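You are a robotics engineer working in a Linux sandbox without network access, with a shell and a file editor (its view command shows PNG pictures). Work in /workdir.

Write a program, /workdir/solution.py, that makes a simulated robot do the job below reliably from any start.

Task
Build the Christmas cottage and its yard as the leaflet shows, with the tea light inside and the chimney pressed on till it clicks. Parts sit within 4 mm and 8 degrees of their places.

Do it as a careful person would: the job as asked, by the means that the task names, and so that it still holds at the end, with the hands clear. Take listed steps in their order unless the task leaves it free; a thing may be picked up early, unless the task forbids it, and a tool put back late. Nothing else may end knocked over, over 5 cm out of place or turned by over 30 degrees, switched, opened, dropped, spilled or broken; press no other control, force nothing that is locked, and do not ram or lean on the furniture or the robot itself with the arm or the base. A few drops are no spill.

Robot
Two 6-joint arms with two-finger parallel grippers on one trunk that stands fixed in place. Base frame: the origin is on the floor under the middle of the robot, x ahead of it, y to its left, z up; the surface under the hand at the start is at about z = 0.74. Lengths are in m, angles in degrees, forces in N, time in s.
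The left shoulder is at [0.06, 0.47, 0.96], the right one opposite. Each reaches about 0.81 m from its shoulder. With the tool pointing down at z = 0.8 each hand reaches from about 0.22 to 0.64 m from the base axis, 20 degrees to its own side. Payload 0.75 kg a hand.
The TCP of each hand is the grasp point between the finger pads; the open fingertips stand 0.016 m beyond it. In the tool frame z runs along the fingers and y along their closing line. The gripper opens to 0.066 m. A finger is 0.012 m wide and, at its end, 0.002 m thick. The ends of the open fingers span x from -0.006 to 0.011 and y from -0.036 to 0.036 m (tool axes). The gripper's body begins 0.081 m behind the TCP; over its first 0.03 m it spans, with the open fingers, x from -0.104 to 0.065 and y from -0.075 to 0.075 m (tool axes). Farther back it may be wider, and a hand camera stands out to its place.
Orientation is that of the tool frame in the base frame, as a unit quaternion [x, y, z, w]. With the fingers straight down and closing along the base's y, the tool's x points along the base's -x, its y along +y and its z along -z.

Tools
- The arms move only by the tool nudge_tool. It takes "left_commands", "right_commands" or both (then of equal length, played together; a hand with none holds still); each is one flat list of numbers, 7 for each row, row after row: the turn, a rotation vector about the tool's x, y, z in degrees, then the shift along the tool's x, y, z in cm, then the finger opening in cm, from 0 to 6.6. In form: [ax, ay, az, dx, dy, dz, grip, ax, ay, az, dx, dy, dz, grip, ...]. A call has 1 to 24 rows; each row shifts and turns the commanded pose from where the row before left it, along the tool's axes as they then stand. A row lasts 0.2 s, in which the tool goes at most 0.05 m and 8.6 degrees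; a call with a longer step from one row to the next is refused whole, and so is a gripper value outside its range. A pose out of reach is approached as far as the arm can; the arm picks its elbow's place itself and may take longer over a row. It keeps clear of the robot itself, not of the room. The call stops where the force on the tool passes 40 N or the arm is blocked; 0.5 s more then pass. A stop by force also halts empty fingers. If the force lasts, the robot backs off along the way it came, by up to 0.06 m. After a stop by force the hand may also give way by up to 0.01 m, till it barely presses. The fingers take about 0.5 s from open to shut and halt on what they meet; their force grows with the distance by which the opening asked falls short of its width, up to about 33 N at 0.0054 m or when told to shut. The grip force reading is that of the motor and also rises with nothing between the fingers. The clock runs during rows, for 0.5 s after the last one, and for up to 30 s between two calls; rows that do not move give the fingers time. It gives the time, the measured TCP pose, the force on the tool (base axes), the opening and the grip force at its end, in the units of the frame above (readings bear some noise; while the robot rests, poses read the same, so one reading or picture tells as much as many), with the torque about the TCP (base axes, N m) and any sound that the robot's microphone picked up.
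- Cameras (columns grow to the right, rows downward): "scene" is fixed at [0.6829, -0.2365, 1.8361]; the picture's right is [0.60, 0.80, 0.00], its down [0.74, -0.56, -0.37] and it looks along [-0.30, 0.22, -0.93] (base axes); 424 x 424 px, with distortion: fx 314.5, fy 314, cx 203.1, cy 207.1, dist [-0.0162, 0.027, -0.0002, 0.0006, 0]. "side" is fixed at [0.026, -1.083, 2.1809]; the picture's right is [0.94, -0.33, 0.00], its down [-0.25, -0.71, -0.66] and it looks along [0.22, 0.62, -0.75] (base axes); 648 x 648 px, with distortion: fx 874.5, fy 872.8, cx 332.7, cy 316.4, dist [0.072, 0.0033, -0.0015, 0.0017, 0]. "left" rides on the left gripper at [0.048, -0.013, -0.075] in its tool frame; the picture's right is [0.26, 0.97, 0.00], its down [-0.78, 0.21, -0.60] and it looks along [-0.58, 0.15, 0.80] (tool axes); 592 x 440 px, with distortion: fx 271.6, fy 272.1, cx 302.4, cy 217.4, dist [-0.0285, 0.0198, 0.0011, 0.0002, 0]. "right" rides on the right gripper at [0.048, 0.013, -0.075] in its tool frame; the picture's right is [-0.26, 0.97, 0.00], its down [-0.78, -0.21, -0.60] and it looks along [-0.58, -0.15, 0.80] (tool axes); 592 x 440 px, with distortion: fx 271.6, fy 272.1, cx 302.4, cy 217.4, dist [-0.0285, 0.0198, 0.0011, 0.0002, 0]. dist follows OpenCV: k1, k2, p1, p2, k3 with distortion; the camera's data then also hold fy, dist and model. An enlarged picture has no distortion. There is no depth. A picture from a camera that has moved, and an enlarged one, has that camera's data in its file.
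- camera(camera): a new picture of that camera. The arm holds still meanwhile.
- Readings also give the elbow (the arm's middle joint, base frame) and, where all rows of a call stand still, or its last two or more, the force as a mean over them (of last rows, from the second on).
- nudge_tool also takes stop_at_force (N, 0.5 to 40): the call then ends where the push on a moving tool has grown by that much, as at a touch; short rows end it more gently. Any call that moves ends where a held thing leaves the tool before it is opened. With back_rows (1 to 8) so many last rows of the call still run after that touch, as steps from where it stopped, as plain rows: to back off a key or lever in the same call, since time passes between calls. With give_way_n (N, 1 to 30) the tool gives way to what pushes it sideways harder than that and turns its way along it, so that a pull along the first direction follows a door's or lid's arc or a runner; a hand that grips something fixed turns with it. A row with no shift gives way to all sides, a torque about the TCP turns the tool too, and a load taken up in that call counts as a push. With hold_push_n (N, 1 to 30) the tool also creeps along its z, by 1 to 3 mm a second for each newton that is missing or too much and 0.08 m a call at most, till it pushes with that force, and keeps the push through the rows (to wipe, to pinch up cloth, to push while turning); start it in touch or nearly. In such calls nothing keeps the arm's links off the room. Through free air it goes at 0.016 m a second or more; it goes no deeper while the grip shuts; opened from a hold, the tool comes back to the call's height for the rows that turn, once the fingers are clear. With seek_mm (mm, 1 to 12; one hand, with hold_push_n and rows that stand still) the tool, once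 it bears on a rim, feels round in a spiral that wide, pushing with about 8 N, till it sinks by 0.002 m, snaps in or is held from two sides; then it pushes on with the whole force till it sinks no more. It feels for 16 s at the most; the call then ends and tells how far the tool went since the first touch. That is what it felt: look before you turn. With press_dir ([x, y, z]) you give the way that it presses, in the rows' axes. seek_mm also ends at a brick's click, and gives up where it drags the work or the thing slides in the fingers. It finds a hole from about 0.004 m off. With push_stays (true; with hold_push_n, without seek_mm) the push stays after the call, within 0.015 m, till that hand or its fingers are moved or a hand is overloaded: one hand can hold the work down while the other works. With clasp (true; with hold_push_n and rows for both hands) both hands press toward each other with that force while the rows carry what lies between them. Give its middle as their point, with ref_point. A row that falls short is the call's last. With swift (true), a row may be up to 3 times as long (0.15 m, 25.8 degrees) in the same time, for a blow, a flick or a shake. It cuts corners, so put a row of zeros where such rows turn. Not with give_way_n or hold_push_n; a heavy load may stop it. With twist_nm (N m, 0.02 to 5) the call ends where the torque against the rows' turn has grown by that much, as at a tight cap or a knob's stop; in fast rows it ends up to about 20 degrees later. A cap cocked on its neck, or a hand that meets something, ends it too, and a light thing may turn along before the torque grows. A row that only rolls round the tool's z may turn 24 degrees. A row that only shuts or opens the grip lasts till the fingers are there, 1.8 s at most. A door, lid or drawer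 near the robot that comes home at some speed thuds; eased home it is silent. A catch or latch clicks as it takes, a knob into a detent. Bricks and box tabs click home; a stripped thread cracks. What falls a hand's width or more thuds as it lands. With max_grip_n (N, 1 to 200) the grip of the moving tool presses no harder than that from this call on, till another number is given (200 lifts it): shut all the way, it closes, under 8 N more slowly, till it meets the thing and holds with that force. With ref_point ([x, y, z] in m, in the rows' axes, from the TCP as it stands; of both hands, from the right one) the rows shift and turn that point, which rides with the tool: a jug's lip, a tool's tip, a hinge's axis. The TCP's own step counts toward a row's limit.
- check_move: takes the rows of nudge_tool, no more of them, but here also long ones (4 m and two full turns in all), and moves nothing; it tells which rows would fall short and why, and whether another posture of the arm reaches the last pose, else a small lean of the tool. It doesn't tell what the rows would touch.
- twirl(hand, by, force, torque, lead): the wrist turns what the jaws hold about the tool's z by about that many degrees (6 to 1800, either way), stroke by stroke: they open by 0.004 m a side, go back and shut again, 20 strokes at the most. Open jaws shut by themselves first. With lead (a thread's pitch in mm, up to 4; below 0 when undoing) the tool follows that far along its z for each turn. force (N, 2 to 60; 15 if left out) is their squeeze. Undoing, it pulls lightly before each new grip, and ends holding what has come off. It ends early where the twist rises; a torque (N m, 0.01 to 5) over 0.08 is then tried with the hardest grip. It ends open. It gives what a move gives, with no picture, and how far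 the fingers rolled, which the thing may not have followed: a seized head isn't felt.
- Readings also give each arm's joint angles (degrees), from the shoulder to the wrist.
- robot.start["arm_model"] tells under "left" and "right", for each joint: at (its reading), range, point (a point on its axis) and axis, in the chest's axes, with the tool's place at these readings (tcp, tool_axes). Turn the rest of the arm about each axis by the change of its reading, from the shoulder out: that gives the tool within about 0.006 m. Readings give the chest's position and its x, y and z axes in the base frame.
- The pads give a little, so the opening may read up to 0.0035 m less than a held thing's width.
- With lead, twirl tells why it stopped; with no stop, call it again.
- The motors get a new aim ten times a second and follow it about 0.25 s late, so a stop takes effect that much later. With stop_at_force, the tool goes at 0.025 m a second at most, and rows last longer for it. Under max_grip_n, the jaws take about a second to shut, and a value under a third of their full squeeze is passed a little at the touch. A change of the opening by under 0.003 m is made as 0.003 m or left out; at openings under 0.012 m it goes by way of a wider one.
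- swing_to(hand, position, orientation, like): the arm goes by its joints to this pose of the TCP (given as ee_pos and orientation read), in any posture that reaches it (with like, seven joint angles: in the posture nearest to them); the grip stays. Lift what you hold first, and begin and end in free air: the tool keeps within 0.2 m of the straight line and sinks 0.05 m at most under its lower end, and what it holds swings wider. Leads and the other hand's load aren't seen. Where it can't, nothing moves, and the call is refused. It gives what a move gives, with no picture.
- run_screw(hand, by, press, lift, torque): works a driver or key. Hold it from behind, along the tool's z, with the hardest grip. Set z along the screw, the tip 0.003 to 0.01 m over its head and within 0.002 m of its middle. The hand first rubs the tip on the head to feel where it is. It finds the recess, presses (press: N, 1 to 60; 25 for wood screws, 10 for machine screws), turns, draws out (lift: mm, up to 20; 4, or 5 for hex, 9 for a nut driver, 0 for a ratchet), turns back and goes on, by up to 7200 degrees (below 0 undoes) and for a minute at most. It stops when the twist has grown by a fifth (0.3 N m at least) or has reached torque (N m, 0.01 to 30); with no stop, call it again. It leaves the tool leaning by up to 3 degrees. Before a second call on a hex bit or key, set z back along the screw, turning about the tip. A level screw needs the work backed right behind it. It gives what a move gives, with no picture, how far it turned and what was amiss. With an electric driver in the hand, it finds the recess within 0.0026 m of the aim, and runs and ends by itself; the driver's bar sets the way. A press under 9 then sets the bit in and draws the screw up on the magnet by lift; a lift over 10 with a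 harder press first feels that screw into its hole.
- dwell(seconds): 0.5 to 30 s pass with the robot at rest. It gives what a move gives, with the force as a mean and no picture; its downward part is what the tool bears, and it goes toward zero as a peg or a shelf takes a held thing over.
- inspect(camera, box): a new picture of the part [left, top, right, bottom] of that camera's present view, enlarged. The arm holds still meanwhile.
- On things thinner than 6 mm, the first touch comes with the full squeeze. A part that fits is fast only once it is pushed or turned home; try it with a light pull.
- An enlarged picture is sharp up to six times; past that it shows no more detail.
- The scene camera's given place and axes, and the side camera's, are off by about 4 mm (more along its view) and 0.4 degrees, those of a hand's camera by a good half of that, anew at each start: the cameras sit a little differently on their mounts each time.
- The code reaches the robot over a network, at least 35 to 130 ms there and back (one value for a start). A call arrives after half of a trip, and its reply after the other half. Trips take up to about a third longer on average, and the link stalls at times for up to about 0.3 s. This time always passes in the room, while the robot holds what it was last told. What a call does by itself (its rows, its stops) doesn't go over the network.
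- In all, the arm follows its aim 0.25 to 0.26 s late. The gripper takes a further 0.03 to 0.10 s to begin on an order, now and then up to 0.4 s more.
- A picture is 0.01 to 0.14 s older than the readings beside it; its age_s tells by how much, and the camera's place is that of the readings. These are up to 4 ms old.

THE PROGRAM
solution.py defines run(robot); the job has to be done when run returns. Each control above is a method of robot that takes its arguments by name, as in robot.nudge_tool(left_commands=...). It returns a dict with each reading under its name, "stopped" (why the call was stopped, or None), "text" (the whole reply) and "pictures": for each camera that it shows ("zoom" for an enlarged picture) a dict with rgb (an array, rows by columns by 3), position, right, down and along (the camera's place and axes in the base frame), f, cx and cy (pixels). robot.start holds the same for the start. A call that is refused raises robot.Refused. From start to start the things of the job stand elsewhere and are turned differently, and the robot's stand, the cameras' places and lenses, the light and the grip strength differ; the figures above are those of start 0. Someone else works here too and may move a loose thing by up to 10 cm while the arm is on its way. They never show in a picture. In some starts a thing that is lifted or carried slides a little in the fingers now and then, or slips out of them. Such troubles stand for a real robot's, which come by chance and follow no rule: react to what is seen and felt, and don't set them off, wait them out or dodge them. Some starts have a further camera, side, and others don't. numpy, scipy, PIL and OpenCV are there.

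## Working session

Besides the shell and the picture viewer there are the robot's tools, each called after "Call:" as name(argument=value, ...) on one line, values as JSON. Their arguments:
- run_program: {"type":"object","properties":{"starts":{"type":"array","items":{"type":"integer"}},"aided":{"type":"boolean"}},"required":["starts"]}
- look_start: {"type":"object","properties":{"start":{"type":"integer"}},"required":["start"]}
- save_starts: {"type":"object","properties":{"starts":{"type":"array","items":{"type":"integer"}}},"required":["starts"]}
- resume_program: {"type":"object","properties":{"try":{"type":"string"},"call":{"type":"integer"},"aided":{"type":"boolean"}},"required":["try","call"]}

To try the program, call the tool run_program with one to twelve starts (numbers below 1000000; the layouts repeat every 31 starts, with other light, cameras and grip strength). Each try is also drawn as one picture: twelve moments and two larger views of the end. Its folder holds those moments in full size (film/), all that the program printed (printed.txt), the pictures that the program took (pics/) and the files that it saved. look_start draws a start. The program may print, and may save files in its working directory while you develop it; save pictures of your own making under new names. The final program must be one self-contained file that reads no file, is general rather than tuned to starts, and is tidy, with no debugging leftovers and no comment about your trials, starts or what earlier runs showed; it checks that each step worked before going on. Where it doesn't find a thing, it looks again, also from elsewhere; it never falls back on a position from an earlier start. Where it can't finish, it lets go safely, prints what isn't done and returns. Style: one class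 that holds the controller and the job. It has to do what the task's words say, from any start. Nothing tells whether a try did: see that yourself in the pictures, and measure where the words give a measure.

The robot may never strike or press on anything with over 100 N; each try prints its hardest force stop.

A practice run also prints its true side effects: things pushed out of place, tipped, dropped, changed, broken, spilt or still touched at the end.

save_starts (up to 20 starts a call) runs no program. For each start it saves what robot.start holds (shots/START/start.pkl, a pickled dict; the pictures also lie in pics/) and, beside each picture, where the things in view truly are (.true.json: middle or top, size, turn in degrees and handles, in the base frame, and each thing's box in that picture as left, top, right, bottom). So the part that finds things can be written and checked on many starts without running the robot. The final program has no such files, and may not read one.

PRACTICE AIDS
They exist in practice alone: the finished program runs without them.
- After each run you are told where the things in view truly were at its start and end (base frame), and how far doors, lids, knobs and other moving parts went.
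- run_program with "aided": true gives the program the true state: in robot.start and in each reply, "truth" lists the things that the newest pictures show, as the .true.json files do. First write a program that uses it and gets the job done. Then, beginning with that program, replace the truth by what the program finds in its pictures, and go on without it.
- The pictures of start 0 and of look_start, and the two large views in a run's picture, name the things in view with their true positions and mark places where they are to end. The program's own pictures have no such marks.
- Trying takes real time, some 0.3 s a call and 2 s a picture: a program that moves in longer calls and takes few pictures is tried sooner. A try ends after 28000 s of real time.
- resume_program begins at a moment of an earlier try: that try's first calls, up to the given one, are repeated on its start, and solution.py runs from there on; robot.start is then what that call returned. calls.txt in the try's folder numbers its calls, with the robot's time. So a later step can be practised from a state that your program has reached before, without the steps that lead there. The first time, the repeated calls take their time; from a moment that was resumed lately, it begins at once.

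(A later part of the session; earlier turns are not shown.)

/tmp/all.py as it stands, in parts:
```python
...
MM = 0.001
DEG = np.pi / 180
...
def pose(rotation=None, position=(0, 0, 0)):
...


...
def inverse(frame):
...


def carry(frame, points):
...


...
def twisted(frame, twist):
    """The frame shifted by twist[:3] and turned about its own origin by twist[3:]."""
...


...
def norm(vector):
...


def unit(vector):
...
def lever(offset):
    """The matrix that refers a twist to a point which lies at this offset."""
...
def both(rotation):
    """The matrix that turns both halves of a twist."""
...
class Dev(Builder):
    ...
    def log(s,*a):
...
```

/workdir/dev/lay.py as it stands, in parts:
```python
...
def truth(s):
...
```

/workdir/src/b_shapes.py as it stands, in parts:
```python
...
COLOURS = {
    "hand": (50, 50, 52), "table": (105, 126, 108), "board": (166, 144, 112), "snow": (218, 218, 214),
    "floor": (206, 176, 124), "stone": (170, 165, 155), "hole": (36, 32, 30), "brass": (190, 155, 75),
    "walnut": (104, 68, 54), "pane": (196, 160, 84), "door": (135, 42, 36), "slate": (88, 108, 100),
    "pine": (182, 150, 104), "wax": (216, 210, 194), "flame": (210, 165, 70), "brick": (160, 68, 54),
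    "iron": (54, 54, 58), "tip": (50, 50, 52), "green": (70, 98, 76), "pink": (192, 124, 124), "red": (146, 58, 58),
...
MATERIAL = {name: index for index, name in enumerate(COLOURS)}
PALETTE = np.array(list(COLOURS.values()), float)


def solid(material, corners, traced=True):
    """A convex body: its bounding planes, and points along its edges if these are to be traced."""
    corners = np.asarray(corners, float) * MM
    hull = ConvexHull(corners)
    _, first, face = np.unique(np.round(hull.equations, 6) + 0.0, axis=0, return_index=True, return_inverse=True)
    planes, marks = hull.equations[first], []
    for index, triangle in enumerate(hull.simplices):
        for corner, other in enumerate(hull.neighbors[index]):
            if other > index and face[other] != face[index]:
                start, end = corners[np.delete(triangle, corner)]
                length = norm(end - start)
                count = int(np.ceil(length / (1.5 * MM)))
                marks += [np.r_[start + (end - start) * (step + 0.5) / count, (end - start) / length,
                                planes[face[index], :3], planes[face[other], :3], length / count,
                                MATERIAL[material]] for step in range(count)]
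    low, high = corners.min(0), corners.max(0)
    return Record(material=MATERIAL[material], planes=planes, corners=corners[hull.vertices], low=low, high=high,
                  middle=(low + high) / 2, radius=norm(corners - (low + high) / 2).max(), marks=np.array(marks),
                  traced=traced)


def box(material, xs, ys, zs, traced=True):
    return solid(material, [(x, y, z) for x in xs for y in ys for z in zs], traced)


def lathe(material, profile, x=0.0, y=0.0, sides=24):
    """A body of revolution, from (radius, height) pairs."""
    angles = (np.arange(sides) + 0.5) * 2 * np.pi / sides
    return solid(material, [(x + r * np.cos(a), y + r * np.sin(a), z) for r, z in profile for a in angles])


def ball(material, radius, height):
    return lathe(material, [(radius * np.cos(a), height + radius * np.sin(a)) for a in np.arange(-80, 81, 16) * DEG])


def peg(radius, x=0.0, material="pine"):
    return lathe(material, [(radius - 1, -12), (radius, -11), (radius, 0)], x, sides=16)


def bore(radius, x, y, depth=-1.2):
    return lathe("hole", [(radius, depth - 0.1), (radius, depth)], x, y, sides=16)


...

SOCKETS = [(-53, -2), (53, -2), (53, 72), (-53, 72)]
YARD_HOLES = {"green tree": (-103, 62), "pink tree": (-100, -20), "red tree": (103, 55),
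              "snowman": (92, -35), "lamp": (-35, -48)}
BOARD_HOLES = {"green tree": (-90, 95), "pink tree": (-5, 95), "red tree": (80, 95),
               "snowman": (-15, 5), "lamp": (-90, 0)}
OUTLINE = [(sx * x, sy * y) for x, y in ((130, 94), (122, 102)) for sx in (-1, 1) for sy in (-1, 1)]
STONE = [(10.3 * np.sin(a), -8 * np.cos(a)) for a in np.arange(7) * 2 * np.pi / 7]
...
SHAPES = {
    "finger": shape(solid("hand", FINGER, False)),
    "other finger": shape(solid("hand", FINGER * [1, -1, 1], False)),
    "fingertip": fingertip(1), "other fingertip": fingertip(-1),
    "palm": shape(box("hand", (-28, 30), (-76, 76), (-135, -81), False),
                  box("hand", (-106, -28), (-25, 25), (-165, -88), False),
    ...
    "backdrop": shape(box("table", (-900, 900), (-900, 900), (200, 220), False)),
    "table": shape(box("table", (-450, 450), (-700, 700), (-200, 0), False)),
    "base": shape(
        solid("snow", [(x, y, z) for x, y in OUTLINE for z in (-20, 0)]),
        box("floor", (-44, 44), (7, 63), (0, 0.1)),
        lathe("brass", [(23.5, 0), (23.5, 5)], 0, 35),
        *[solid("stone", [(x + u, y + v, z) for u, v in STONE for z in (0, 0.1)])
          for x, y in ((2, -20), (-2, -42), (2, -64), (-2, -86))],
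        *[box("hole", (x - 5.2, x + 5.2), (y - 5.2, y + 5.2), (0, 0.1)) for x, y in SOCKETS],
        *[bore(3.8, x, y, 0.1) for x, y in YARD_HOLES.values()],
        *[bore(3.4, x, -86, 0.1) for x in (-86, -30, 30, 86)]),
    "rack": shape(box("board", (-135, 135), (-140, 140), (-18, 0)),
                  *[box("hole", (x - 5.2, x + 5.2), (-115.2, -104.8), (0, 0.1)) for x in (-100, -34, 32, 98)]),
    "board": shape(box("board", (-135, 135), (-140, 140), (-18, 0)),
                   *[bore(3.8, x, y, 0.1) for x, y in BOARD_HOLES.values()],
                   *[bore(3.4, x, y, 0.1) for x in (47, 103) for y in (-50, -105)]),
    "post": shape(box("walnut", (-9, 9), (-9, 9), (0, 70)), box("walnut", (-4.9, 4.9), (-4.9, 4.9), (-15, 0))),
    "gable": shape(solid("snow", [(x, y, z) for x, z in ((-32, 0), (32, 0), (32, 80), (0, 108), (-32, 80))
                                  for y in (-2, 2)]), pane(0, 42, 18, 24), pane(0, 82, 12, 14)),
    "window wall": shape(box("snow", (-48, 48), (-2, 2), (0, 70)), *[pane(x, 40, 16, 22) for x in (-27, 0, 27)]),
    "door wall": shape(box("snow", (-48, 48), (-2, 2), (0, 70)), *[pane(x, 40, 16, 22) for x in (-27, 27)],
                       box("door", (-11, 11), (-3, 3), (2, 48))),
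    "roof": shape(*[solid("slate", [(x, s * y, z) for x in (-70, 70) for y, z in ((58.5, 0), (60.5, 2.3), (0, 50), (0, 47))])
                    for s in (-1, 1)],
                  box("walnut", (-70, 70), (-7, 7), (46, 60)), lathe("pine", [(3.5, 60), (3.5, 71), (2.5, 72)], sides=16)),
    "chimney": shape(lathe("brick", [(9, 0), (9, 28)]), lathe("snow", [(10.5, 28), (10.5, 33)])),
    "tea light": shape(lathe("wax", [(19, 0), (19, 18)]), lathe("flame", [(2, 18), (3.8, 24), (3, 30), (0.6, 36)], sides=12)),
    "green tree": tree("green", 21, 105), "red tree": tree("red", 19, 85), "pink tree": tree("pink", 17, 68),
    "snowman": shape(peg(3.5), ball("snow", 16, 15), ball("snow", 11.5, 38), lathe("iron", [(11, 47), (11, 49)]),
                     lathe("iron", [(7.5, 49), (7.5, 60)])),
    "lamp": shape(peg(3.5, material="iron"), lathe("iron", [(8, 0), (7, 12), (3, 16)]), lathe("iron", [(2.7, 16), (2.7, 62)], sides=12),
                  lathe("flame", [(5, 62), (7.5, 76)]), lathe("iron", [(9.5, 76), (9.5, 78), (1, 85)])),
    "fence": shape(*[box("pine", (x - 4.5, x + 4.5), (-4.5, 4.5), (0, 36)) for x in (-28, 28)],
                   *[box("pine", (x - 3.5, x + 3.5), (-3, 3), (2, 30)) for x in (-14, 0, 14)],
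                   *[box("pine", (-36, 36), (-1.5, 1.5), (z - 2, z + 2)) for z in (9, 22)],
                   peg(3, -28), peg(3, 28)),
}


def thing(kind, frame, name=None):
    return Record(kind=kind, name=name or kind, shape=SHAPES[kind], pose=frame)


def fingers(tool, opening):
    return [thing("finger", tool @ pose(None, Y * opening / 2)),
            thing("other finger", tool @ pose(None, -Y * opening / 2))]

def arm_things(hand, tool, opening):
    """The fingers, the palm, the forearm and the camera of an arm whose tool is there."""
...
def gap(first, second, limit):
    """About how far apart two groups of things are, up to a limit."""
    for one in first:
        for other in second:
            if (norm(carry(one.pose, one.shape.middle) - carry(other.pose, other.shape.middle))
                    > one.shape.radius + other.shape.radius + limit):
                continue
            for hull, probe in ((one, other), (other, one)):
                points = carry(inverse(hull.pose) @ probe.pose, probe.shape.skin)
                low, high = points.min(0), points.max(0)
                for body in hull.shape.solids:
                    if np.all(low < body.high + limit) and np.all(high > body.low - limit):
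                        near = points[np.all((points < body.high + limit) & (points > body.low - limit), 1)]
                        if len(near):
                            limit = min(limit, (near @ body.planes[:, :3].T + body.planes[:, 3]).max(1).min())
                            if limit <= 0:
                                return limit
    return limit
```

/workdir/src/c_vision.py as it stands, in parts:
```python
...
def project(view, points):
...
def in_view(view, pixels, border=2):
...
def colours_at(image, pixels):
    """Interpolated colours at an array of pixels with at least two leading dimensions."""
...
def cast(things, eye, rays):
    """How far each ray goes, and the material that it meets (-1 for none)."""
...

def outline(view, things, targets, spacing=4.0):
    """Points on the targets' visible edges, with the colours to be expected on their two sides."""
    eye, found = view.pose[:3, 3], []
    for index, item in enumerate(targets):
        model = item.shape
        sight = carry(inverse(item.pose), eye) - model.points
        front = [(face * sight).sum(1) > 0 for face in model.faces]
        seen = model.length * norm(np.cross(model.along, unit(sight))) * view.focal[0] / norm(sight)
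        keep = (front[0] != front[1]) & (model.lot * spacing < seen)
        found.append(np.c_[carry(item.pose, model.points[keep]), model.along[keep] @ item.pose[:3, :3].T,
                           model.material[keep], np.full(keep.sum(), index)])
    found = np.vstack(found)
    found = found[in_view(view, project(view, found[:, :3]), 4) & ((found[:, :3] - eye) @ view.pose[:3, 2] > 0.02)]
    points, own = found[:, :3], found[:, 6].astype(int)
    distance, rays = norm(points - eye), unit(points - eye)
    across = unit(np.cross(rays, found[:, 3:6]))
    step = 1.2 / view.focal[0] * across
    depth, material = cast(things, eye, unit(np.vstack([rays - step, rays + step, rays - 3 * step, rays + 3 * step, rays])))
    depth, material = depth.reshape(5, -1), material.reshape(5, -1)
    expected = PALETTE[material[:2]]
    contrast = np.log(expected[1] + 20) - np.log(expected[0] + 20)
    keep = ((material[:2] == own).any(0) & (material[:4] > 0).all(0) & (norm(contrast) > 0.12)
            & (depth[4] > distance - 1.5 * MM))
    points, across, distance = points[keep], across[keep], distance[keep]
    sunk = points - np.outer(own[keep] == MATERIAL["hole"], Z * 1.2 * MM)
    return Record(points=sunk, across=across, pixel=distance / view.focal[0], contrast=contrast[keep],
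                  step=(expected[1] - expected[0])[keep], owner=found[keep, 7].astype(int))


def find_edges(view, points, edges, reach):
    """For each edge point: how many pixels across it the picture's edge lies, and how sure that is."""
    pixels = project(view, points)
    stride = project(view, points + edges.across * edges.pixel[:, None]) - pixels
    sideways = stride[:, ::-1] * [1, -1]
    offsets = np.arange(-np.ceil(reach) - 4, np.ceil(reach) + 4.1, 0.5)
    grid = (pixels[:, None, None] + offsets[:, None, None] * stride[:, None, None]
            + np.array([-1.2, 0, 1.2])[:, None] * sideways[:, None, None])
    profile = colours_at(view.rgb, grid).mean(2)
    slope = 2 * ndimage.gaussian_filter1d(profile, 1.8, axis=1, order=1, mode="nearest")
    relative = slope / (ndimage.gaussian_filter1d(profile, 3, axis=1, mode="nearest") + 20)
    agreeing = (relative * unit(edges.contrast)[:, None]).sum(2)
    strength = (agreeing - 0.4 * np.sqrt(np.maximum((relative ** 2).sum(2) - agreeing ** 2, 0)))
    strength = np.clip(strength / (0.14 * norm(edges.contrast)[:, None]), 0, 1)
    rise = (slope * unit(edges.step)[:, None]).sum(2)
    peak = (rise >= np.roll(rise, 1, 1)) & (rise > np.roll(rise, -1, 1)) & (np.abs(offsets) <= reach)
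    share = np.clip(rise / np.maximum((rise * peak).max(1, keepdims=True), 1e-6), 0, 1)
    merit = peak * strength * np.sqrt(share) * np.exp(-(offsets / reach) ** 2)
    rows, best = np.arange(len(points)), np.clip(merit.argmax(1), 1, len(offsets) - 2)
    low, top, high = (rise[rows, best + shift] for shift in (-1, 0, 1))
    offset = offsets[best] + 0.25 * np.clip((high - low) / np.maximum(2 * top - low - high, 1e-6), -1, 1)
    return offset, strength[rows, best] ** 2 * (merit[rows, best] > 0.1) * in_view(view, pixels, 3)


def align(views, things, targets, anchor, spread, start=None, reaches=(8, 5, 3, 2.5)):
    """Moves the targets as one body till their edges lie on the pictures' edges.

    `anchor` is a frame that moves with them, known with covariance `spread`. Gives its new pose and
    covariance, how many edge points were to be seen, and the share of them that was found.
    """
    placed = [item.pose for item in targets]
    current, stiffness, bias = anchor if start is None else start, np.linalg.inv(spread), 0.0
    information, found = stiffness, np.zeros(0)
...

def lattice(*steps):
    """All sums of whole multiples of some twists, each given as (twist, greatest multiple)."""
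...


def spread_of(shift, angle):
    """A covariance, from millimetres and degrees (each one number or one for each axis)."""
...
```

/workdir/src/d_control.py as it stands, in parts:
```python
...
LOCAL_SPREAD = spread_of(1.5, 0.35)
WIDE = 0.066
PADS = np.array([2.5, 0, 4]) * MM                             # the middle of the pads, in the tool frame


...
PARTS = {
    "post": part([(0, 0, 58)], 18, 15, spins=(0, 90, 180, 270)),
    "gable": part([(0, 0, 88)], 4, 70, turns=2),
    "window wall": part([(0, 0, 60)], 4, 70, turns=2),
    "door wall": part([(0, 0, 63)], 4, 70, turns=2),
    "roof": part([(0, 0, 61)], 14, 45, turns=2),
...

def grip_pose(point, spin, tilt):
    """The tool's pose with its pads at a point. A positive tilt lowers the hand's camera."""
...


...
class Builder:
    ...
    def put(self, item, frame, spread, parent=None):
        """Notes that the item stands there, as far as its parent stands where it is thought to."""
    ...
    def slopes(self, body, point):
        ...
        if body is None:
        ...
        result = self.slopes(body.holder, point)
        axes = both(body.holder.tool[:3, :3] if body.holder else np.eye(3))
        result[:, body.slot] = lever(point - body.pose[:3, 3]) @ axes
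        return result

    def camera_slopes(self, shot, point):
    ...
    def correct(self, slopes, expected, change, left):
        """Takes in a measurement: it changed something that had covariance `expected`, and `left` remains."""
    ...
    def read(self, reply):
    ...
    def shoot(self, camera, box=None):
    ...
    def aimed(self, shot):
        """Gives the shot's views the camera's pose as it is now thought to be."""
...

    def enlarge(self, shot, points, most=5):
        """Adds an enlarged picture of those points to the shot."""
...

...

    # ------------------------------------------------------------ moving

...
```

View /workdir/v/a.png

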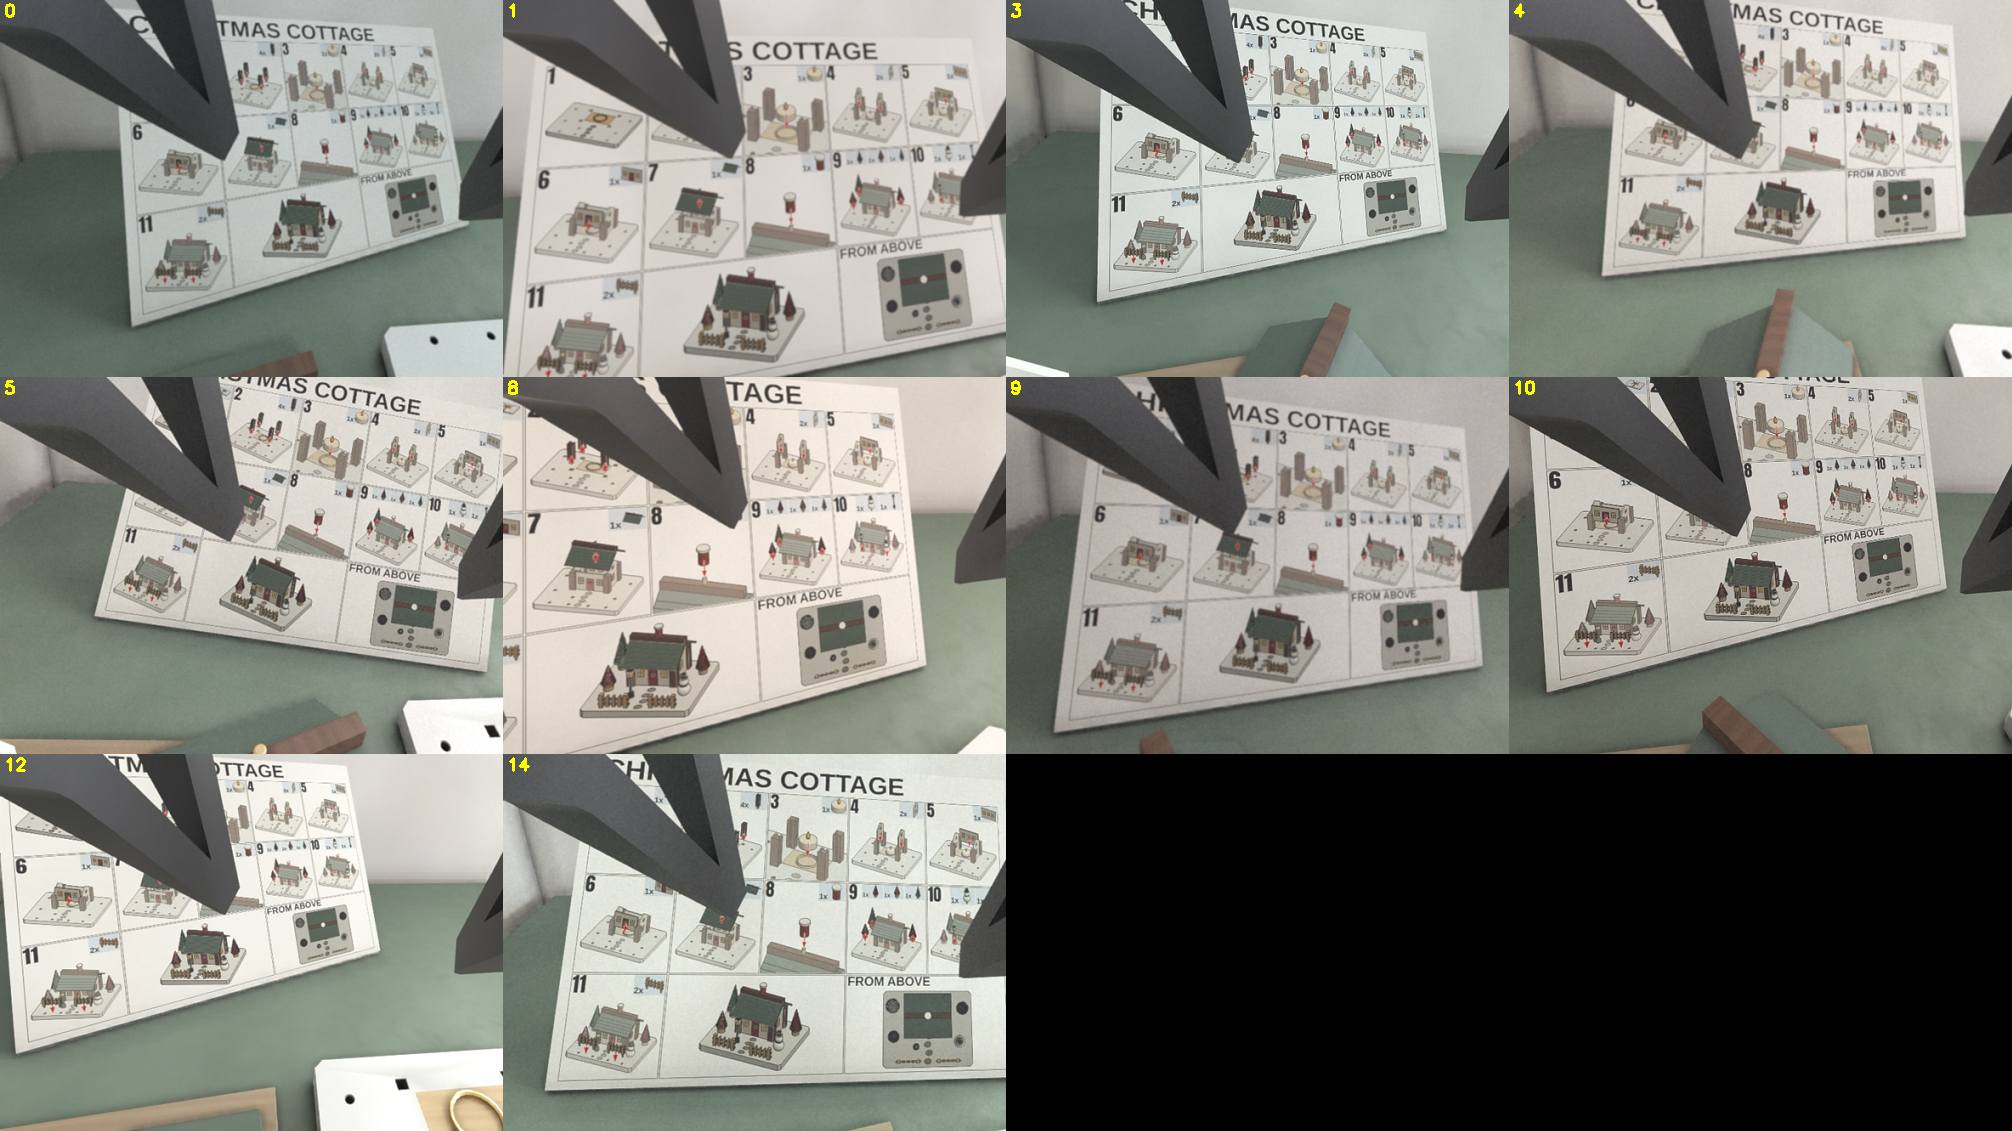

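```bash
cd /workdir
cp -r src src_old && python - <<'E'
s=open('/workdir/src/b_shapes.py').read()
a=s.index('def solid('); b=s.index('def box(')
s=s[:a]+'''def solid(material, corners, traced=True):
    """A convex body: its bounding planes, its triangles, and points along its edges."""
    corners = np.asarray(corners, float) * MM
    hull = ConvexHull(corners)
    _, first, face = np.unique(np.round(hull.equations, 6) + 0.0, axis=0, return_index=True, return_inverse=True)
    planes, marks = hull.equations[first], []
    for index, triangle in enumerate(hull.simplices):
        for corner, other in enumerate(hull.neighbors[index]):
            if other > index and face[other] != face[index]:
                start, end = corners[np.delete(triangle, corner)]
                length = norm(end - start)
                count = int(np.ceil(length / (1.5 * MM)))
                marks += [np.r_[start + (end - start) * (step + 0.5) / count, (end - start) / length,
                                planes[face[index], :3], planes[face[other], :3], length / count,
                                MATERIAL[material]] for step in range(count)]
    low, high = corners.min(0), corners.max(0)
    return Record(material=MATERIAL[material], planes=planes, corners=corners[hull.vertices], low=low, high=high,
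                  middle=(low + high) / 2, radius=norm(corners - (low + high) / 2).max(), marks=np.array(marks),
                  triangles=corners[hull.simplices], normals=hull.equations[:, :3], area=hull.area, traced=traced)


def outside(body, points):
    """About how far points lie outside a convex body."""
    return (points @ body.planes[:, :3].T + body.planes[:, 3]).max(-1)


def patches(solids, count=240):
    """Samples of the outer surface, as rows of: point, normal times area, material."""
    rows, random, whole = [], np.random.default_rng(0), sum(body.area for body in solids)
    for body in solids:
        number = max(int(count * body.area / whole), 4)
        sizes = np.cumsum(norm(np.cross(*np.diff(body.triangles, axis=1).transpose(1, 0, 2))))
        chosen = np.searchsorted(sizes, (np.arange(number) + 0.5) / number * sizes[-1])
        points = np.einsum("nk,nkd->nd", random.dirichlet(np.ones(3), number), body.triangles[chosen])
        bare = np.all([outside(other, points + 0.05 * MM * body.normals[chosen]) > 0 for other in solids], 0)
        rows.append(np.c_[points, body.normals[chosen] * body.area / number, np.full(number, body.material)][bare])
    return np.vstack(rows)


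'''+s[b:]
a=s.index('def bore('); b=s.index('SOCKETS =')
s=s[:a]+'''def bore(radius, x, y):
    return lathe("hole", [(radius, 0), (radius, 0.1)], x, y, sides=16)


def socket(x, y):
    return box("hole", (x - 5.2, x + 5.2), (y - 5.2, y + 5.2), (0, 0.1))


def slab(material, outline, thickness):
    """A flat body, from its outline in x and z."""
    return solid(material, [(x, side * thickness / 2, z) for x, z in outline for side in (-1, 1)])


def shape(*solids):
    marks = np.vstack([body.marks for body in solids if body.traced] or [np.zeros((0, 14))])
    skin = np.vstack([body.corners for body in solids] + [body.marks[:, :3] for body in solids])
    skin = skin[np.unique(np.round(skin / (3 * MM)), axis=0, return_index=True)[1]]
    middle = (skin.min(0) + skin.max(0)) / 2
    return Record(solids=solids, points=marks[:, 0:3], along=marks[:, 3:6], faces=(marks[:, 6:9], marks[:, 9:12]),
                  length=marks[:, 12], material=marks[:, 13].astype(int),
                  lot=np.arange(len(marks)) * 0.6180339887 % 1, skin=skin, middle=middle,
                  radius=norm(skin - middle).max(), middles=np.array([body.middle for body in solids]),
                  radii=np.array([body.radius for body in solids]), patches=patches(solids))


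def window(x, z, width, height):
    return [box(material, (x - width / 2 + rim, x + width / 2 - rim), (-depth, depth),
                (z - height / 2 + rim, z + height / 2 - rim)) for material, rim, depth in (("iron", 0, 2.1), ("pane", 1, 2.2))]


def flange(xs, ys):
    """A strip beside a post's groove, whose mouth flares."""
    return solid("walnut", [(x, y, z) for x in xs for y in ys for z in (0, 65)]
                 + [(np.sign(x) * max(abs(x), 4.4), np.sign(y) * max(abs(y), 4.4), 70) for x in xs for y in ys])


def tree(colour, radius, height):
    return shape(peg(3.5), lathe("pine", [(11, 0), (11, 13)]), lathe("pine", [(2, 13), (2, 18)], sides=6),
                 lathe(colour, [(0.87 * radius, 18), (1.5, height)]))


'''+s[b:]
s=s.replace('"snowman": (-15, 5)','"snowman": (-15, 0)')
a=s.index('    "table": shape('); b=s.index('def thing(')
s=s[:a]+'''    "base": shape(
        solid("snow", [(x, y, z) for x, y in OUTLINE for z in (-20, 0)]),
        box("floor", (-44, 44), (7, 63), (0, 0.1)),
        lathe("brass", [(23.5, 0), (23.5, 5)], 0, 35),
        *[solid("stone", [(x + u, y + v, z) for u, v in STONE for z in (0, 0.1)])
          for x, y in ((2, -20), (-2, -42), (2, -64), (-2, -86))],
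        *[socket(x, y) for x, y in SOCKETS],
        *[bore(3.8, x, y) for x, y in YARD_HOLES.values()],
        *[bore(3.4, x, -86) for x in (-86, -30, 30, 86)]),
    "rack": shape(box("board", (-135, 135), (-140, 140), (-18, 0)), *[socket(x, -110) for x in (-100, -34, 32, 98)]),
    "board": shape(box("board", (-135, 135), (-140, 140), (-18, 0)),
                   *[bore(3.8, x, y) for x, y in BOARD_HOLES.values()],
                   *[bore(3.4, x, y) for x in (47, 103) for y in (-50, -105)]),
    "post": shape(box("walnut", (-9, 4), (-9, 4), (0, 70)), flange((4, 9), (-9, -2.4)), flange((-9, -2.4), (4, 9)),
                  flange((2.4, 9), (2.4, 9)), box("pine", (-4.9, 4.9), (-4.9, 4.9), (-15, 0))),
    "gable": shape(slab("snow", [(-32, 0), (32, 0), (32, 80), (0, 108), (-32, 80)], 4),
                   *window(0, 42, 18, 24), *window(0, 82, 12, 14)),
    "window wall": shape(box("snow", (-48, 48), (-2, 2), (0, 70)),
                         *[body for x in (-28, 0, 28) for body in window(x, 37.5, 16.5, 24.5)]),
    "door wall": shape(box("snow", (-48, 48), (-2, 2), (0, 70)), box("door", (-11, 11), (-3, 3), (1, 48)),
                       *[body for x in (-29, 29) for body in window(x, 37.5, 16.5, 24.5)]),
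    "roof": shape(*[solid("slate", [(x, side * y, z) for x in (-70, 70) for y, z in ((58.5, 0), (60.5, 2.5), (0, 50.5), (0, 46))])
                    for side in (-1, 1)],
                  box("walnut", (-70, 70), (-7, 7), (46, 61)), lathe("pine", [(3.5, 61), (3.5, 71), (2.5, 72)], sides=16)),
    "chimney": shape(lathe("brick", [(9, 0), (9, 28)]), lathe("snow", [(10.5, 28), (10.5, 33)])),
    "tea light": shape(lathe("wax", [(19, 0), (19, 18)]),
                       lathe("flame", [(3, 18), (4.3, 24), (1, 36)], sides=12)),
    "green tree": tree("green", 21, 105), "red tree": tree("red", 19, 85), "pink tree": tree("pink", 17, 68),
    "snowman": shape(peg(3.5), ball("snow", 16, 15), ball("snow", 11.5, 38), lathe("red", [(10.5, 28), (10.5, 32)]),
                     lathe("iron", [(11, 47), (11, 49)]), lathe("iron", [(7, 49), (7.5, 60)])),
    "lamp": shape(peg(3.5, material="iron"), lathe("iron", [(8, 0), (7, 13), (3, 18)]),
                  lathe("iron", [(2.7, 18), (2.7, 61)], sides=12), lathe("flame", [(6.2, 61), (7.6, 76)]),
                  lathe("iron", [(9.5, 76), (9.5, 78), (1.5, 85)])),
    "fence": shape(*[box("pine", (x - 4.5, x + 4.5), (-4.5, 4.5), (0, 36)) for x in (-28, 28)],
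                   *[slab("pine", [(x - 3.5, 3), (x + 3.5, 3), (x + 3.5, 30), (x, 35), (x - 3.5, 30)], 6) for x in (-14, 0, 14)],
                   *[box("pine", (-36, 36), (-1.5, 1.5), (z - 2, z + 2)) for z in (10, 23)],
                   peg(3, -28), peg(3, 28)),
}


'''+s[b:]
s=s.replace('''def thing(kind, frame, name=None):
    return Record(kind=kind, name=name or kind, shape=SHAPES[kind], pose=frame)
''','''def thing(kind, frame, name=None):
    return Record(kind=kind, name=name or kind, shape=SHAPES[kind], pose=frame)


def moved(item, frame):
    return Record(kind=item.kind, name=item.name, shape=item.shape, pose=frame)
''')
s=s.replace("limit = min(limit, (near @ body.planes[:, :3].T + body.planes[:, 3]).max(1).min())","limit = min(limit, outside(body, near).min())")
s=s.replace("PALETTE = np.array(list(COLOURS.values()), float)","PALETTE = np.array(list(COLOURS.values()), float)\nBRISTLY = [MATERIAL[name] for name in (\"green\", \"pink\", \"red\")]")
open('/workdir/src/b_shapes.py','w').write(s)

s=open('/workdir/src/c_vision.py').read()
a=s.index('def outline('); b=s.index('def find_edges(')
s=s[:a]+'''def outline(view, things, targets, spacing=4.0):
    """Points on the targets' visible edges, with the colours to be expected on their two sides."""
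    eye, found = view.pose[:3, 3], []
    for index, item in enumerate(targets):
        model = item.shape
        sight = carry(inverse(item.pose), eye) - model.points
        front = [(face * sight).sum(1) > 0 for face in model.faces]
        seen = model.length * norm(np.cross(model.along, unit(sight))) * view.focal[0] / norm(sight)
        keep = (front[0] != front[1]) & (model.lot * spacing < seen)
        found.append(np.c_[carry(item.pose, model.points[keep]), model.along[keep] @ item.pose[:3, :3].T,
                           model.material[keep], np.full(keep.sum(), index)])
    found = np.vstack(found)
    found = found[in_view(view, project(view, found[:, :3]), 4) & ((found[:, :3] - eye) @ view.pose[:3, 2] > 0.02)]
    points, own = found[:, :3], found[:, 6].astype(int)
    distance, rays = norm(points - eye), unit(points - eye)
    across = unit(np.cross(rays, found[:, 3:6]))
    step = 1.2 / view.focal[0] * across
    depth, material = cast(things, eye, unit(np.vstack([rays - step, rays + step, rays - 3 * step, rays + 3 * step, rays])))
    depth, material = depth.reshape(5, -1), material.reshape(5, -1)
    expected = PALETTE[material[:2]]
    contrast = np.log(expected[1] + 20) - np.log(expected[0] + 20)
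    keep = ((material[:2] == own).any(0) & (material[:4] > 0).all(0) & (norm(contrast) > 0.12)
            & (depth[4] > distance - 1.5 * MM))
    points = points - np.outer(own == MATERIAL["hole"], Z * 1.2 * MM)
    pixel = np.maximum(distance / view.focal[0], np.isin(own, BRISTLY) * MM)
    return Record(points=points[keep], across=across[keep], pixel=pixel[keep], contrast=contrast[keep],
                  step=(expected[1] - expected[0])[keep], owner=found[keep, 7].astype(int))


def edge_slopes(edges, targets, directions):
    """How far the targets' twists take each edge point along a direction of its own."""
    origins = np.array([item.pose[:3, 3] for item in targets])[edges.owner]
    slopes = np.zeros((len(origins), len(targets), 6))
    slopes[np.arange(len(origins)), edges.owner] = np.c_[directions, np.cross(edges.points - origins, directions)]
    return slopes.reshape(len(origins), 6 * len(targets))


'''+s[b:]
s=s.replace("def find_edges(view, points, edges, reach):","def find_edges(view, edges, reach):").replace('''    pixels = project(view, points)
    stride = project(view, points + edges''','''    pixels = project(view, edges.points)
    stride = project(view, edges.points + edges''').replace("rows, best = np.arange(len(points))","rows, best = np.arange(len(pixels))")
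a=s.index('def align('); b=s.index('def lattice(')
s=s[:a]+'''def align(views, others, targets, spread, start, reaches):
    """Twists the targets, within their joint covariance, till their edges lie on the pictures' edges.

    Gives the twists, their new covariance, and for each target how many edge points were to be seen and found.
    """
    stiffness, change = linalg.block_diag(np.linalg.inv(spread), 1 / 0.3 ** 2), np.r_[start, 0]
    for reach in reaches:
        placed = [moved(item, twisted(item.pose, twist)) for item, twist in zip(targets, change[:-1].reshape(-1, 6))]
        rows = [np.zeros((0, len(change) + 3))]
        for view in views:
            edges = outline(view, others + placed, placed)
            if len(edges.points):
                slopes = edge_slopes(edges, placed, edges.across / edges.pixel[:, None])
                offset, sure = find_edges(view, edges, reach)
                rows.append(np.c_[slopes, np.sign(edges.step.sum(1)), offset + slopes @ change[:-1], sure, edges.owner])
        rows = np.vstack(rows)
        slopes, (offset, sure, owner) = rows[:, :-3], rows[:, -3:].T
        for width in np.geomspace(reach, max(reach / 4, 1.0), 5):
            weight = sure / (1 + ((offset - slopes @ change) / width) ** 2) ** 2 / (1.5 * width) ** 2
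            system = slopes.T @ (slopes * weight[:, None]) + stiffness
            change = np.linalg.solve(system, slopes.T @ (weight * offset))
    hits = (sure > 0.1) & (np.abs(offset - slopes @ change) < 1.6)
    seen, found = (np.bincount(owner.astype(int), weights, len(targets)) for weights in (None, hits))
    return Record(change=change[:-1], spread=np.linalg.inv(system)[:-1, :-1], seen=seen, found=found)


def search(view, others, targets, spread, trials=3000):
    """The targets' twists, within their joint covariance, at which their edges agree best with the picture."""
    edges = outline(view, others + targets, targets)
    if len(edges.points) < 6:
        return np.zeros(len(spread))
    edges = Record(**{name: values[::len(edges.points) // 250 + 1] for name, values in vars(edges).items()})
    root = np.linalg.cholesky(spread)
    slopes = edge_slopes(edges, targets, edges.across / edges.pixel[:, None]) @ root
    power, axes = np.linalg.eigh(slopes.T @ slopes / len(slopes))
    sizes = np.sqrt(np.maximum(power[-6:], 1e-9))
    axes, pixels = root @ axes[:, -6:] / sizes, project(view, edges.points)
    rates = np.stack([project(view, edges.points + MM * axis) - pixels for axis in np.eye(3)], -1) / MM
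    drift = np.stack([edge_slopes(edges, targets, rates[:, row]) @ axes for row in (0, 1)], 1)
    stride = np.einsum("nij,nj->ni", rates, edges.across * edges.pixel[:, None])
    spans, best, step = 3 * sizes, np.zeros((1, 6)), np.inf
    while step > 2 and spans.max() > 3:
        step = 2.0
        while np.prod(2 * (spans // step) + 1) * len(best) > trials:
            step *= 1.1
        tries = (best[:, None] + lattice(*zip(np.eye(6) * step, (spans // step).astype(int)))).reshape(-1, 6)
        image = np.log(cv2.GaussianBlur(view.rgb, (0, 0), 0.7 * step) + 20)
        places = pixels + (drift @ tries.T).transpose(2, 0, 1)
        rise = colours_at(image, places + 1.2 * step * stride) - colours_at(image, places - 1.2 * step * stride)
        agreeing = (rise * unit(edges.contrast)).sum(2)
        other = np.sqrt(np.maximum((rise ** 2).sum(2) - agreeing ** 2, 0))
        scores = np.clip((agreeing - 0.7 * other) / (0.6 * norm(edges.contrast)), 0, 1).mean(1)
        best = tries[np.argsort(-scores * np.exp(-norm(tries / sizes) ** 2 / 80))[:4]]
        spans = np.minimum(spans, 0.7 * step)
    return axes @ best[0]


'''+s[b:]
s+='''
# ---------------------------------------------------------------- finding things by their colours

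def evidence(view, things, step=2):
    """For each material: how much better it explains each pixel than the known things do, from -1 to 1."""
    pixels = np.stack(np.meshgrid(*[np.arange(0.0, size, step) for size in view.size]), -1)
    lens = np.array([[view.focal[0], 0, view.centre[0]], [0, view.focal[1], view.centre[1]], [0, 0, 1]])
    plane = cv2.undistortPoints(pixels.reshape(-1, 1, 2), lens, np.array(view.dist or [0.0] * 5))[:, 0]
    depth, material = (values.reshape(pixels.shape[:2]) for values in
                       cast(things, view.pose[:3, 3], unit(np.c_[plane, np.ones(len(plane))]) @ view.pose[:3, :3].T))
    colour, palette = np.log(cv2.GaussianBlur(view.rgb, (0, 0), 0.8)[::step, ::step] + 20), np.log(PALETTE + 20)
    green = np.where(material > 0, colour @ [-1, 2, -1], -1)
    table = np.median(colour[green > np.percentile(green[material > 0], 82)], axis=0)
    off = (colour - table + palette[MATERIAL["table"]])[:, :, None] - palette
    light = off.mean(-1)
    cost = np.log1p((light / 0.35) ** 2 + (norm(off - light[..., None]) / 0.08) ** 2)
    known = np.full(depth.shape, 2.2)
    for index in np.unique(material[material > 0]):
        known = np.where(ndimage.maximum_filter(material == index, 5), np.minimum(known, cost[..., index]), known)
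    gain = np.clip(known[..., None] - cost, -1, 1)
    gain[cost[..., MATERIAL["hand"]] < known] *= 0.2
    return Record(view=view, step=step, gain=gain, cost=cost, depth=np.where(ndimage.maximum_filter(material == 0, 7), 0, depth))


def cells(proof, points):
    """Where points lie in the evidence, and whether they are in plain view there."""
    pixels = project(proof.view, points)
    column, row = np.moveaxis((np.clip(pixels, 0, proof.view.size - 2) / proof.step + 0.5).astype(int), -1, 0)
    return row, column, in_view(proof.view, pixels) & (norm(points - proof.view.pose[:3, 3]) < proof.depth[row, column] + 0.01)


def fitness(proofs, surface, turns, places, least=-1):
    """For each pose of a surface: the area that speaks for it less that which speaks against, and all that shows."""
    points = surface[:, :3] @ turns.transpose(0, 2, 1) + places[:, None]
    scores, areas = 0, 0
    for proof in proofs:
        toward = np.einsum("nij,ni->nj", turns, unit(proof.view.pose[:3, 3] - places))
        row, column, plain = cells(proof, points)
        area = np.maximum(toward @ surface[:, 3:6].T, 0) * plain
        scores = scores + (area * np.maximum(proof.gain[row, column, surface[:, 6].astype(int)], least)).sum(1)
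        areas = areas + area.sum(1)
    return scores, areas


def ground(supports, points):
    """The height of the table or the board under each point."""
    height = np.zeros(points.shape[:-1])
    for item in supports:
        top, local = item.shape.solids[0], carry(inverse(item.pose), points)[..., :2]
        over = np.all((local > top.low[:2]) & (local < top.high[:2]), -1)
        height = np.maximum(height, over * (item.pose[2, 3] + top.high[2]))
    return height


def likely_poses(proofs, item, surface, supports, region, stances):
    """The most likely poses of a thing that rests somewhere in a region, best first, each with its score."""
    random, size = np.random.default_rng(0), item.shape.radius
    middle = np.average(surface[:, :3], 0, norm(surface[:, 3:6]))
    surface, skin = surface - np.r_[middle, 0, 0, 0, 0], item.shape.skin - middle
    skin = skin[np.unique((skin @ unit(random.normal(size=(3, 300)).T).T).argmax(0))]
    skin = np.vstack([skin, (item.shape.skin - middle)[::len(item.shape.skin) // 40 + 1]])

    def rated(turns, spots, sinks, surface=surface, skin=skin, least=-1):
        points = skin @ turns.transpose(0, 2, 1) + np.c_[spots, np.zeros(len(spots))][:, None]
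        places = np.c_[spots, (ground(supports, points) - points[..., 2]).max(1) - sinks]
        return places, *fitness(proofs, surface, turns, places, least)

    pace = max(size / 6, 6 * MM)
    spots = np.stack(np.meshgrid(*[np.arange(low, high, pace) for low, high in region], indexing="ij"), -1)
    count = spots.size // 2
    _, rough, _ = rated(np.tile(np.eye(3), (count, 1, 1)), spots.reshape(-1, 2), 0, surface[::5], skin[[skin[:, 2].argmin()]], 0)
    rough = ndimage.gaussian_filter(rough.reshape(spots.shape[:2]), 1)
    peaks = np.argsort(-(rough * (rough == ndimage.maximum_filter(rough, 7))).ravel())[:4]
    found = []
    for peak in spots.reshape(-1, 2)[peaks]:
        turns, sinks = (np.repeat(values, 4, 0) for values in stances)
        spots = peak + random.normal(size=(len(turns), 2)) * pace
        best = np.argsort(-rated(turns, spots, sinks)[1].reshape(-1, 4).max(1))[:10] * 4
        turns, spots, sinks, rows = turns[best], spots[best], sinks[best], np.arange(len(best)) * 24
        for scale in np.geomspace(1.2, 0.12, 9):
            turns, spots, sinks = (np.repeat(values, 24, 0) for values in (turns, spots, sinks))
            noise = random.normal(size=(len(turns), 5)) * scale * (np.arange(len(turns)) % 24 > 0)[:, None]
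            noise[:, 2:4] *= turns[:, 2:, 2] < 0.9999
            turns, spots = Rotation.from_rotvec(noise[:, 2:] * 12 * DEG).as_matrix() @ turns, spots + noise[:, :2] * pace
            places, scores, areas = rated(turns, spots, sinks)
            best = rows + scores.reshape(-1, 24).argmax(1)
            turns, spots, sinks = turns[best], spots[best], sinks[best]
        found += [Record(pose=pose(rotation, places[row] - rotation @ middle), score=scores[row],
                         share=scores[row] / (areas[row] + 1e-9)) for rotation, row in zip(turns, best)]
    return sorted(found, key=lambda option: -option.score)
'''
open('/workdir/src/c_vision.py','w').write(s)

s=open('/workdir/src/d_control.py').read()
a=s.index('    def enlarge('); b=s.index('    # ------------------------------------------------------------ moving')
s=s[:a]+'''    def enlarge(self, shot, points):
        """Adds an enlarged picture of those points to the shot."""
        view = shot.views[0]
        pixels = np.clip(project(view, points), 0, view.size - 1)
        finest = FINEST * view.focal[0] / norm(points.mean(0) - view.pose[:3, 3])
        size = view.size * np.clip(((np.ptp(pixels, axis=0) + 24) / view.size).max(), np.clip(finest, 1 / 6, 1), 1)
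        corner = np.clip((pixels.min(0) + pixels.max(0) - size) / 2, 0, view.size - size)
        shot.views += self.shoot(shot.camera, [int(edge) for edge in (*corner, *(corner + size))]).views
        return self.aimed(shot)

    def sights(self, shot, spared=()):
        """All that may hide something in the shot."""
        names = [item.name for item in spared]
        hiding = [item for item in self.things.values() if item.name not in names] + self.fixed
        for arm in self.arms.values():
            hiding += fingers(arm.tool, arm.opening) if arm is shot.arm else arm_things(arm.hand, arm.tool, arm.opening)
        return hiding

    def fit(self, shot, targets, others=None):
        """Finds the edges of some things in the shot, near where they are expected."""
        others, views = others or self.sights(shot, targets), self.aimed(shot).views
        slopes = np.vstack([self.slopes(item, item.pose[:3, 3]) - self.camera_slopes(shot, item.pose[:3, 3])
                            for item in targets])
        expected = slopes @ self.spread @ slopes.T + np.kron(np.eye(len(targets)), spread_of(0.15, 0.1))
        start = search(views[0], others, targets, expected)
        start = align(views[:1], others, targets, expected, start, (7, 4)).change
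        result = align(views, others, targets, expected, start, (5, 2.5) if len(views) > 1 else (2.5,))
        result.slopes, result.expected, result.share = slopes, expected, result.found / np.maximum(result.seen, 1)
        return result

    def observe(self, shot, targets, others=None):
        """Corrects the estimate by those of the things that show where they are expected; gives their names."""
        while targets:
            result = self.fit(shot, targets, others)
            amiss = (result.share < 0.45) & (result.seen >= 10)
            if result.found.sum() < 15:
                break
            if not amiss.any():
                self.correct(result.slopes, result.expected, result.change, result.spread)
                return {item.name for item, found, share in zip(targets, result.found, result.share)
                        if found >= 12 and share >= 0.55}
            targets = [item for item, bad, seen in zip(targets, amiss, result.seen) if seen and not bad]
        return set()

    def calibrate(self, arm):
        """Finds how the hand's camera sits, from the open fingertips in its picture."""
        shot = self.shoot(arm.hand)
        tips = [thing(kind, arm.tool @ pose(None, side * Y * arm.opening / 2))
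                for kind, side in (("fingertip", 1), ("other fingertip", -1))]
        for tip in tips:
            tip.holder, tip.slot = arm, None
        return bool(self.observe(shot, tips, [thing("backdrop", arm.tool)]))

'''+s[b:]
s=s.replace('''        axes = both(body.holder.tool[:3, :3] if body.holder else np.eye(3))
        result[:, body.slot] = lever(point - body.pose[:3, 3]) @ axes
''','''        if body.slot:
            result[:, body.slot] = lever(point - body.pose[:3, 3]) @ both(body.holder.tool[:3, :3] if body.holder else np.eye(3))
''').replace("WIDE = 0.066\n","WIDE = 0.066\nFINEST = 0.28 * MM                                            # the size of a pixel past which enlarging is of no use\n")
open('/workdir/src/d_control.py','w').write(s)
E
cat > src/f_find.py <<'E'
    # ------------------------------------------------------------ finding the kit

    def supports(self, item=None):
        return self.fixed[:1] + [other for other in self.things.values() if other.kind in BOARDS and other is not item]

    def family(self, item):
        """The item and all that stands on it."""
        return [item] + [member for other in self.things.values() if other.parent is item for member in self.family(other)]

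    def relocate(self, item, frame, spread, parent=None):
        """Notes that the item, with all that stands on it, is somewhere else."""
        members, change = self.family(item), frame @ inverse(item.pose)
        self.put(item, frame, spread, parent)
        for member in members[1:]:
            self.put(member, change @ member.pose, SEATED, member.parent)

    def find(self, item, shots, near=None):
        """Searches the shots for a thing, all over the table or near a point."""
        members, table = self.family(item), self.fixed[0].shape.solids[0]
        proofs = [evidence(view, self.sights(shot, members)) for shot in shots for view in self.aimed(shot).views[-2:]]
        surface = np.vstack([np.c_[carry(local, rows[:, :3]), rows[:, 3:6] @ local[:3, :3].T, rows[:, 6]] for local, rows
                             in ((inverse(item.pose) @ member.pose, member.shape.patches) for member in members)])
        region = np.c_[table.low[:2], np.minimum(table.high[:2], [0.62 if item.kind in BOARDS else 0.82, 1])]
        if near is not None:
            region = np.clip(near[:2, None] + [-0.16, 0.16], region[:, :1], region[:, 1:])
        return likely_poses(proofs, item, surface, self.supports(item), region, stances(item.kind))
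E
python - <<'E'
s=open('/workdir/src/d_control.py').read()
s=s.replace('''def grip_pose(''','''BOARDS = ("base", "rack", "board")
SEATED = spread_of(np.array([0.6, 0.6, 0.3]), np.array([0.7, 0.7, 1.5]))
STOCK = {
    "rack": [*[(f"post {index + 1}", "post", (x, -110)) for index, x in enumerate((-100, -34, 32, 98))],
             ("gable 1", "gable", (-85, 10)), ("gable 2", "gable", (-85, 85)),
             ("door wall", "door wall", (-65, -50)), ("window wall", "window wall", (65, -50))],
    "board": [("snowman", "snowman", BOARD_HOLES["snowman"]), ("lamp", "lamp", BOARD_HOLES["lamp"]),
              ("fence 1", "fence", (75, -50)), ("fence 2", "fence", (75, -105))],
}


def stances(kind):
    """The ways in which a thing may rest: rotations, and for each how deep it sits in a hole."""
    if kind in BOARDS + ("roof",):
        ways = [(yaw, 0, 0, 0) for yaw in range(0, 360, 10)]
    else:
        spins, sink = ((0,) if PARTS[kind].round else (0, 90, 180, 270)), -SHAPES[kind].skin[:, 2].min()
        ways = [(yaw, tilt, spin, 0) for yaw in range(0, 360, 20) for tilt in (45, 90, 104, 135) for spin in spins]
        ways += [(yaw, tilt, 0, depth) for yaw in range(0, 360, 360 if PARTS[kind].round else 15)
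                 for tilt, depth in ((0, 0), (0, sink), (180, 0))]
    ways = np.array(ways, float)
    return Rotation.from_euler("ZXZ", ways[:, :3], degrees=True).as_matrix(), ways[:, 3]


def grip_pose(''')
open('/workdir/src/d_control.py','w').write(s)
E
git init -q . 2>/dev/null; printf 'runs/\nshots/\nv/\nstart*/\n*.pkl\n__pycache__/\nsrc_old/\n' > .gitignore; git add -A >/dev/null 2>&1; git -c user.name=me -c user.email=me@x commit -qm "joint fit" && echo ok
```

```text
bash: git: command not found
```

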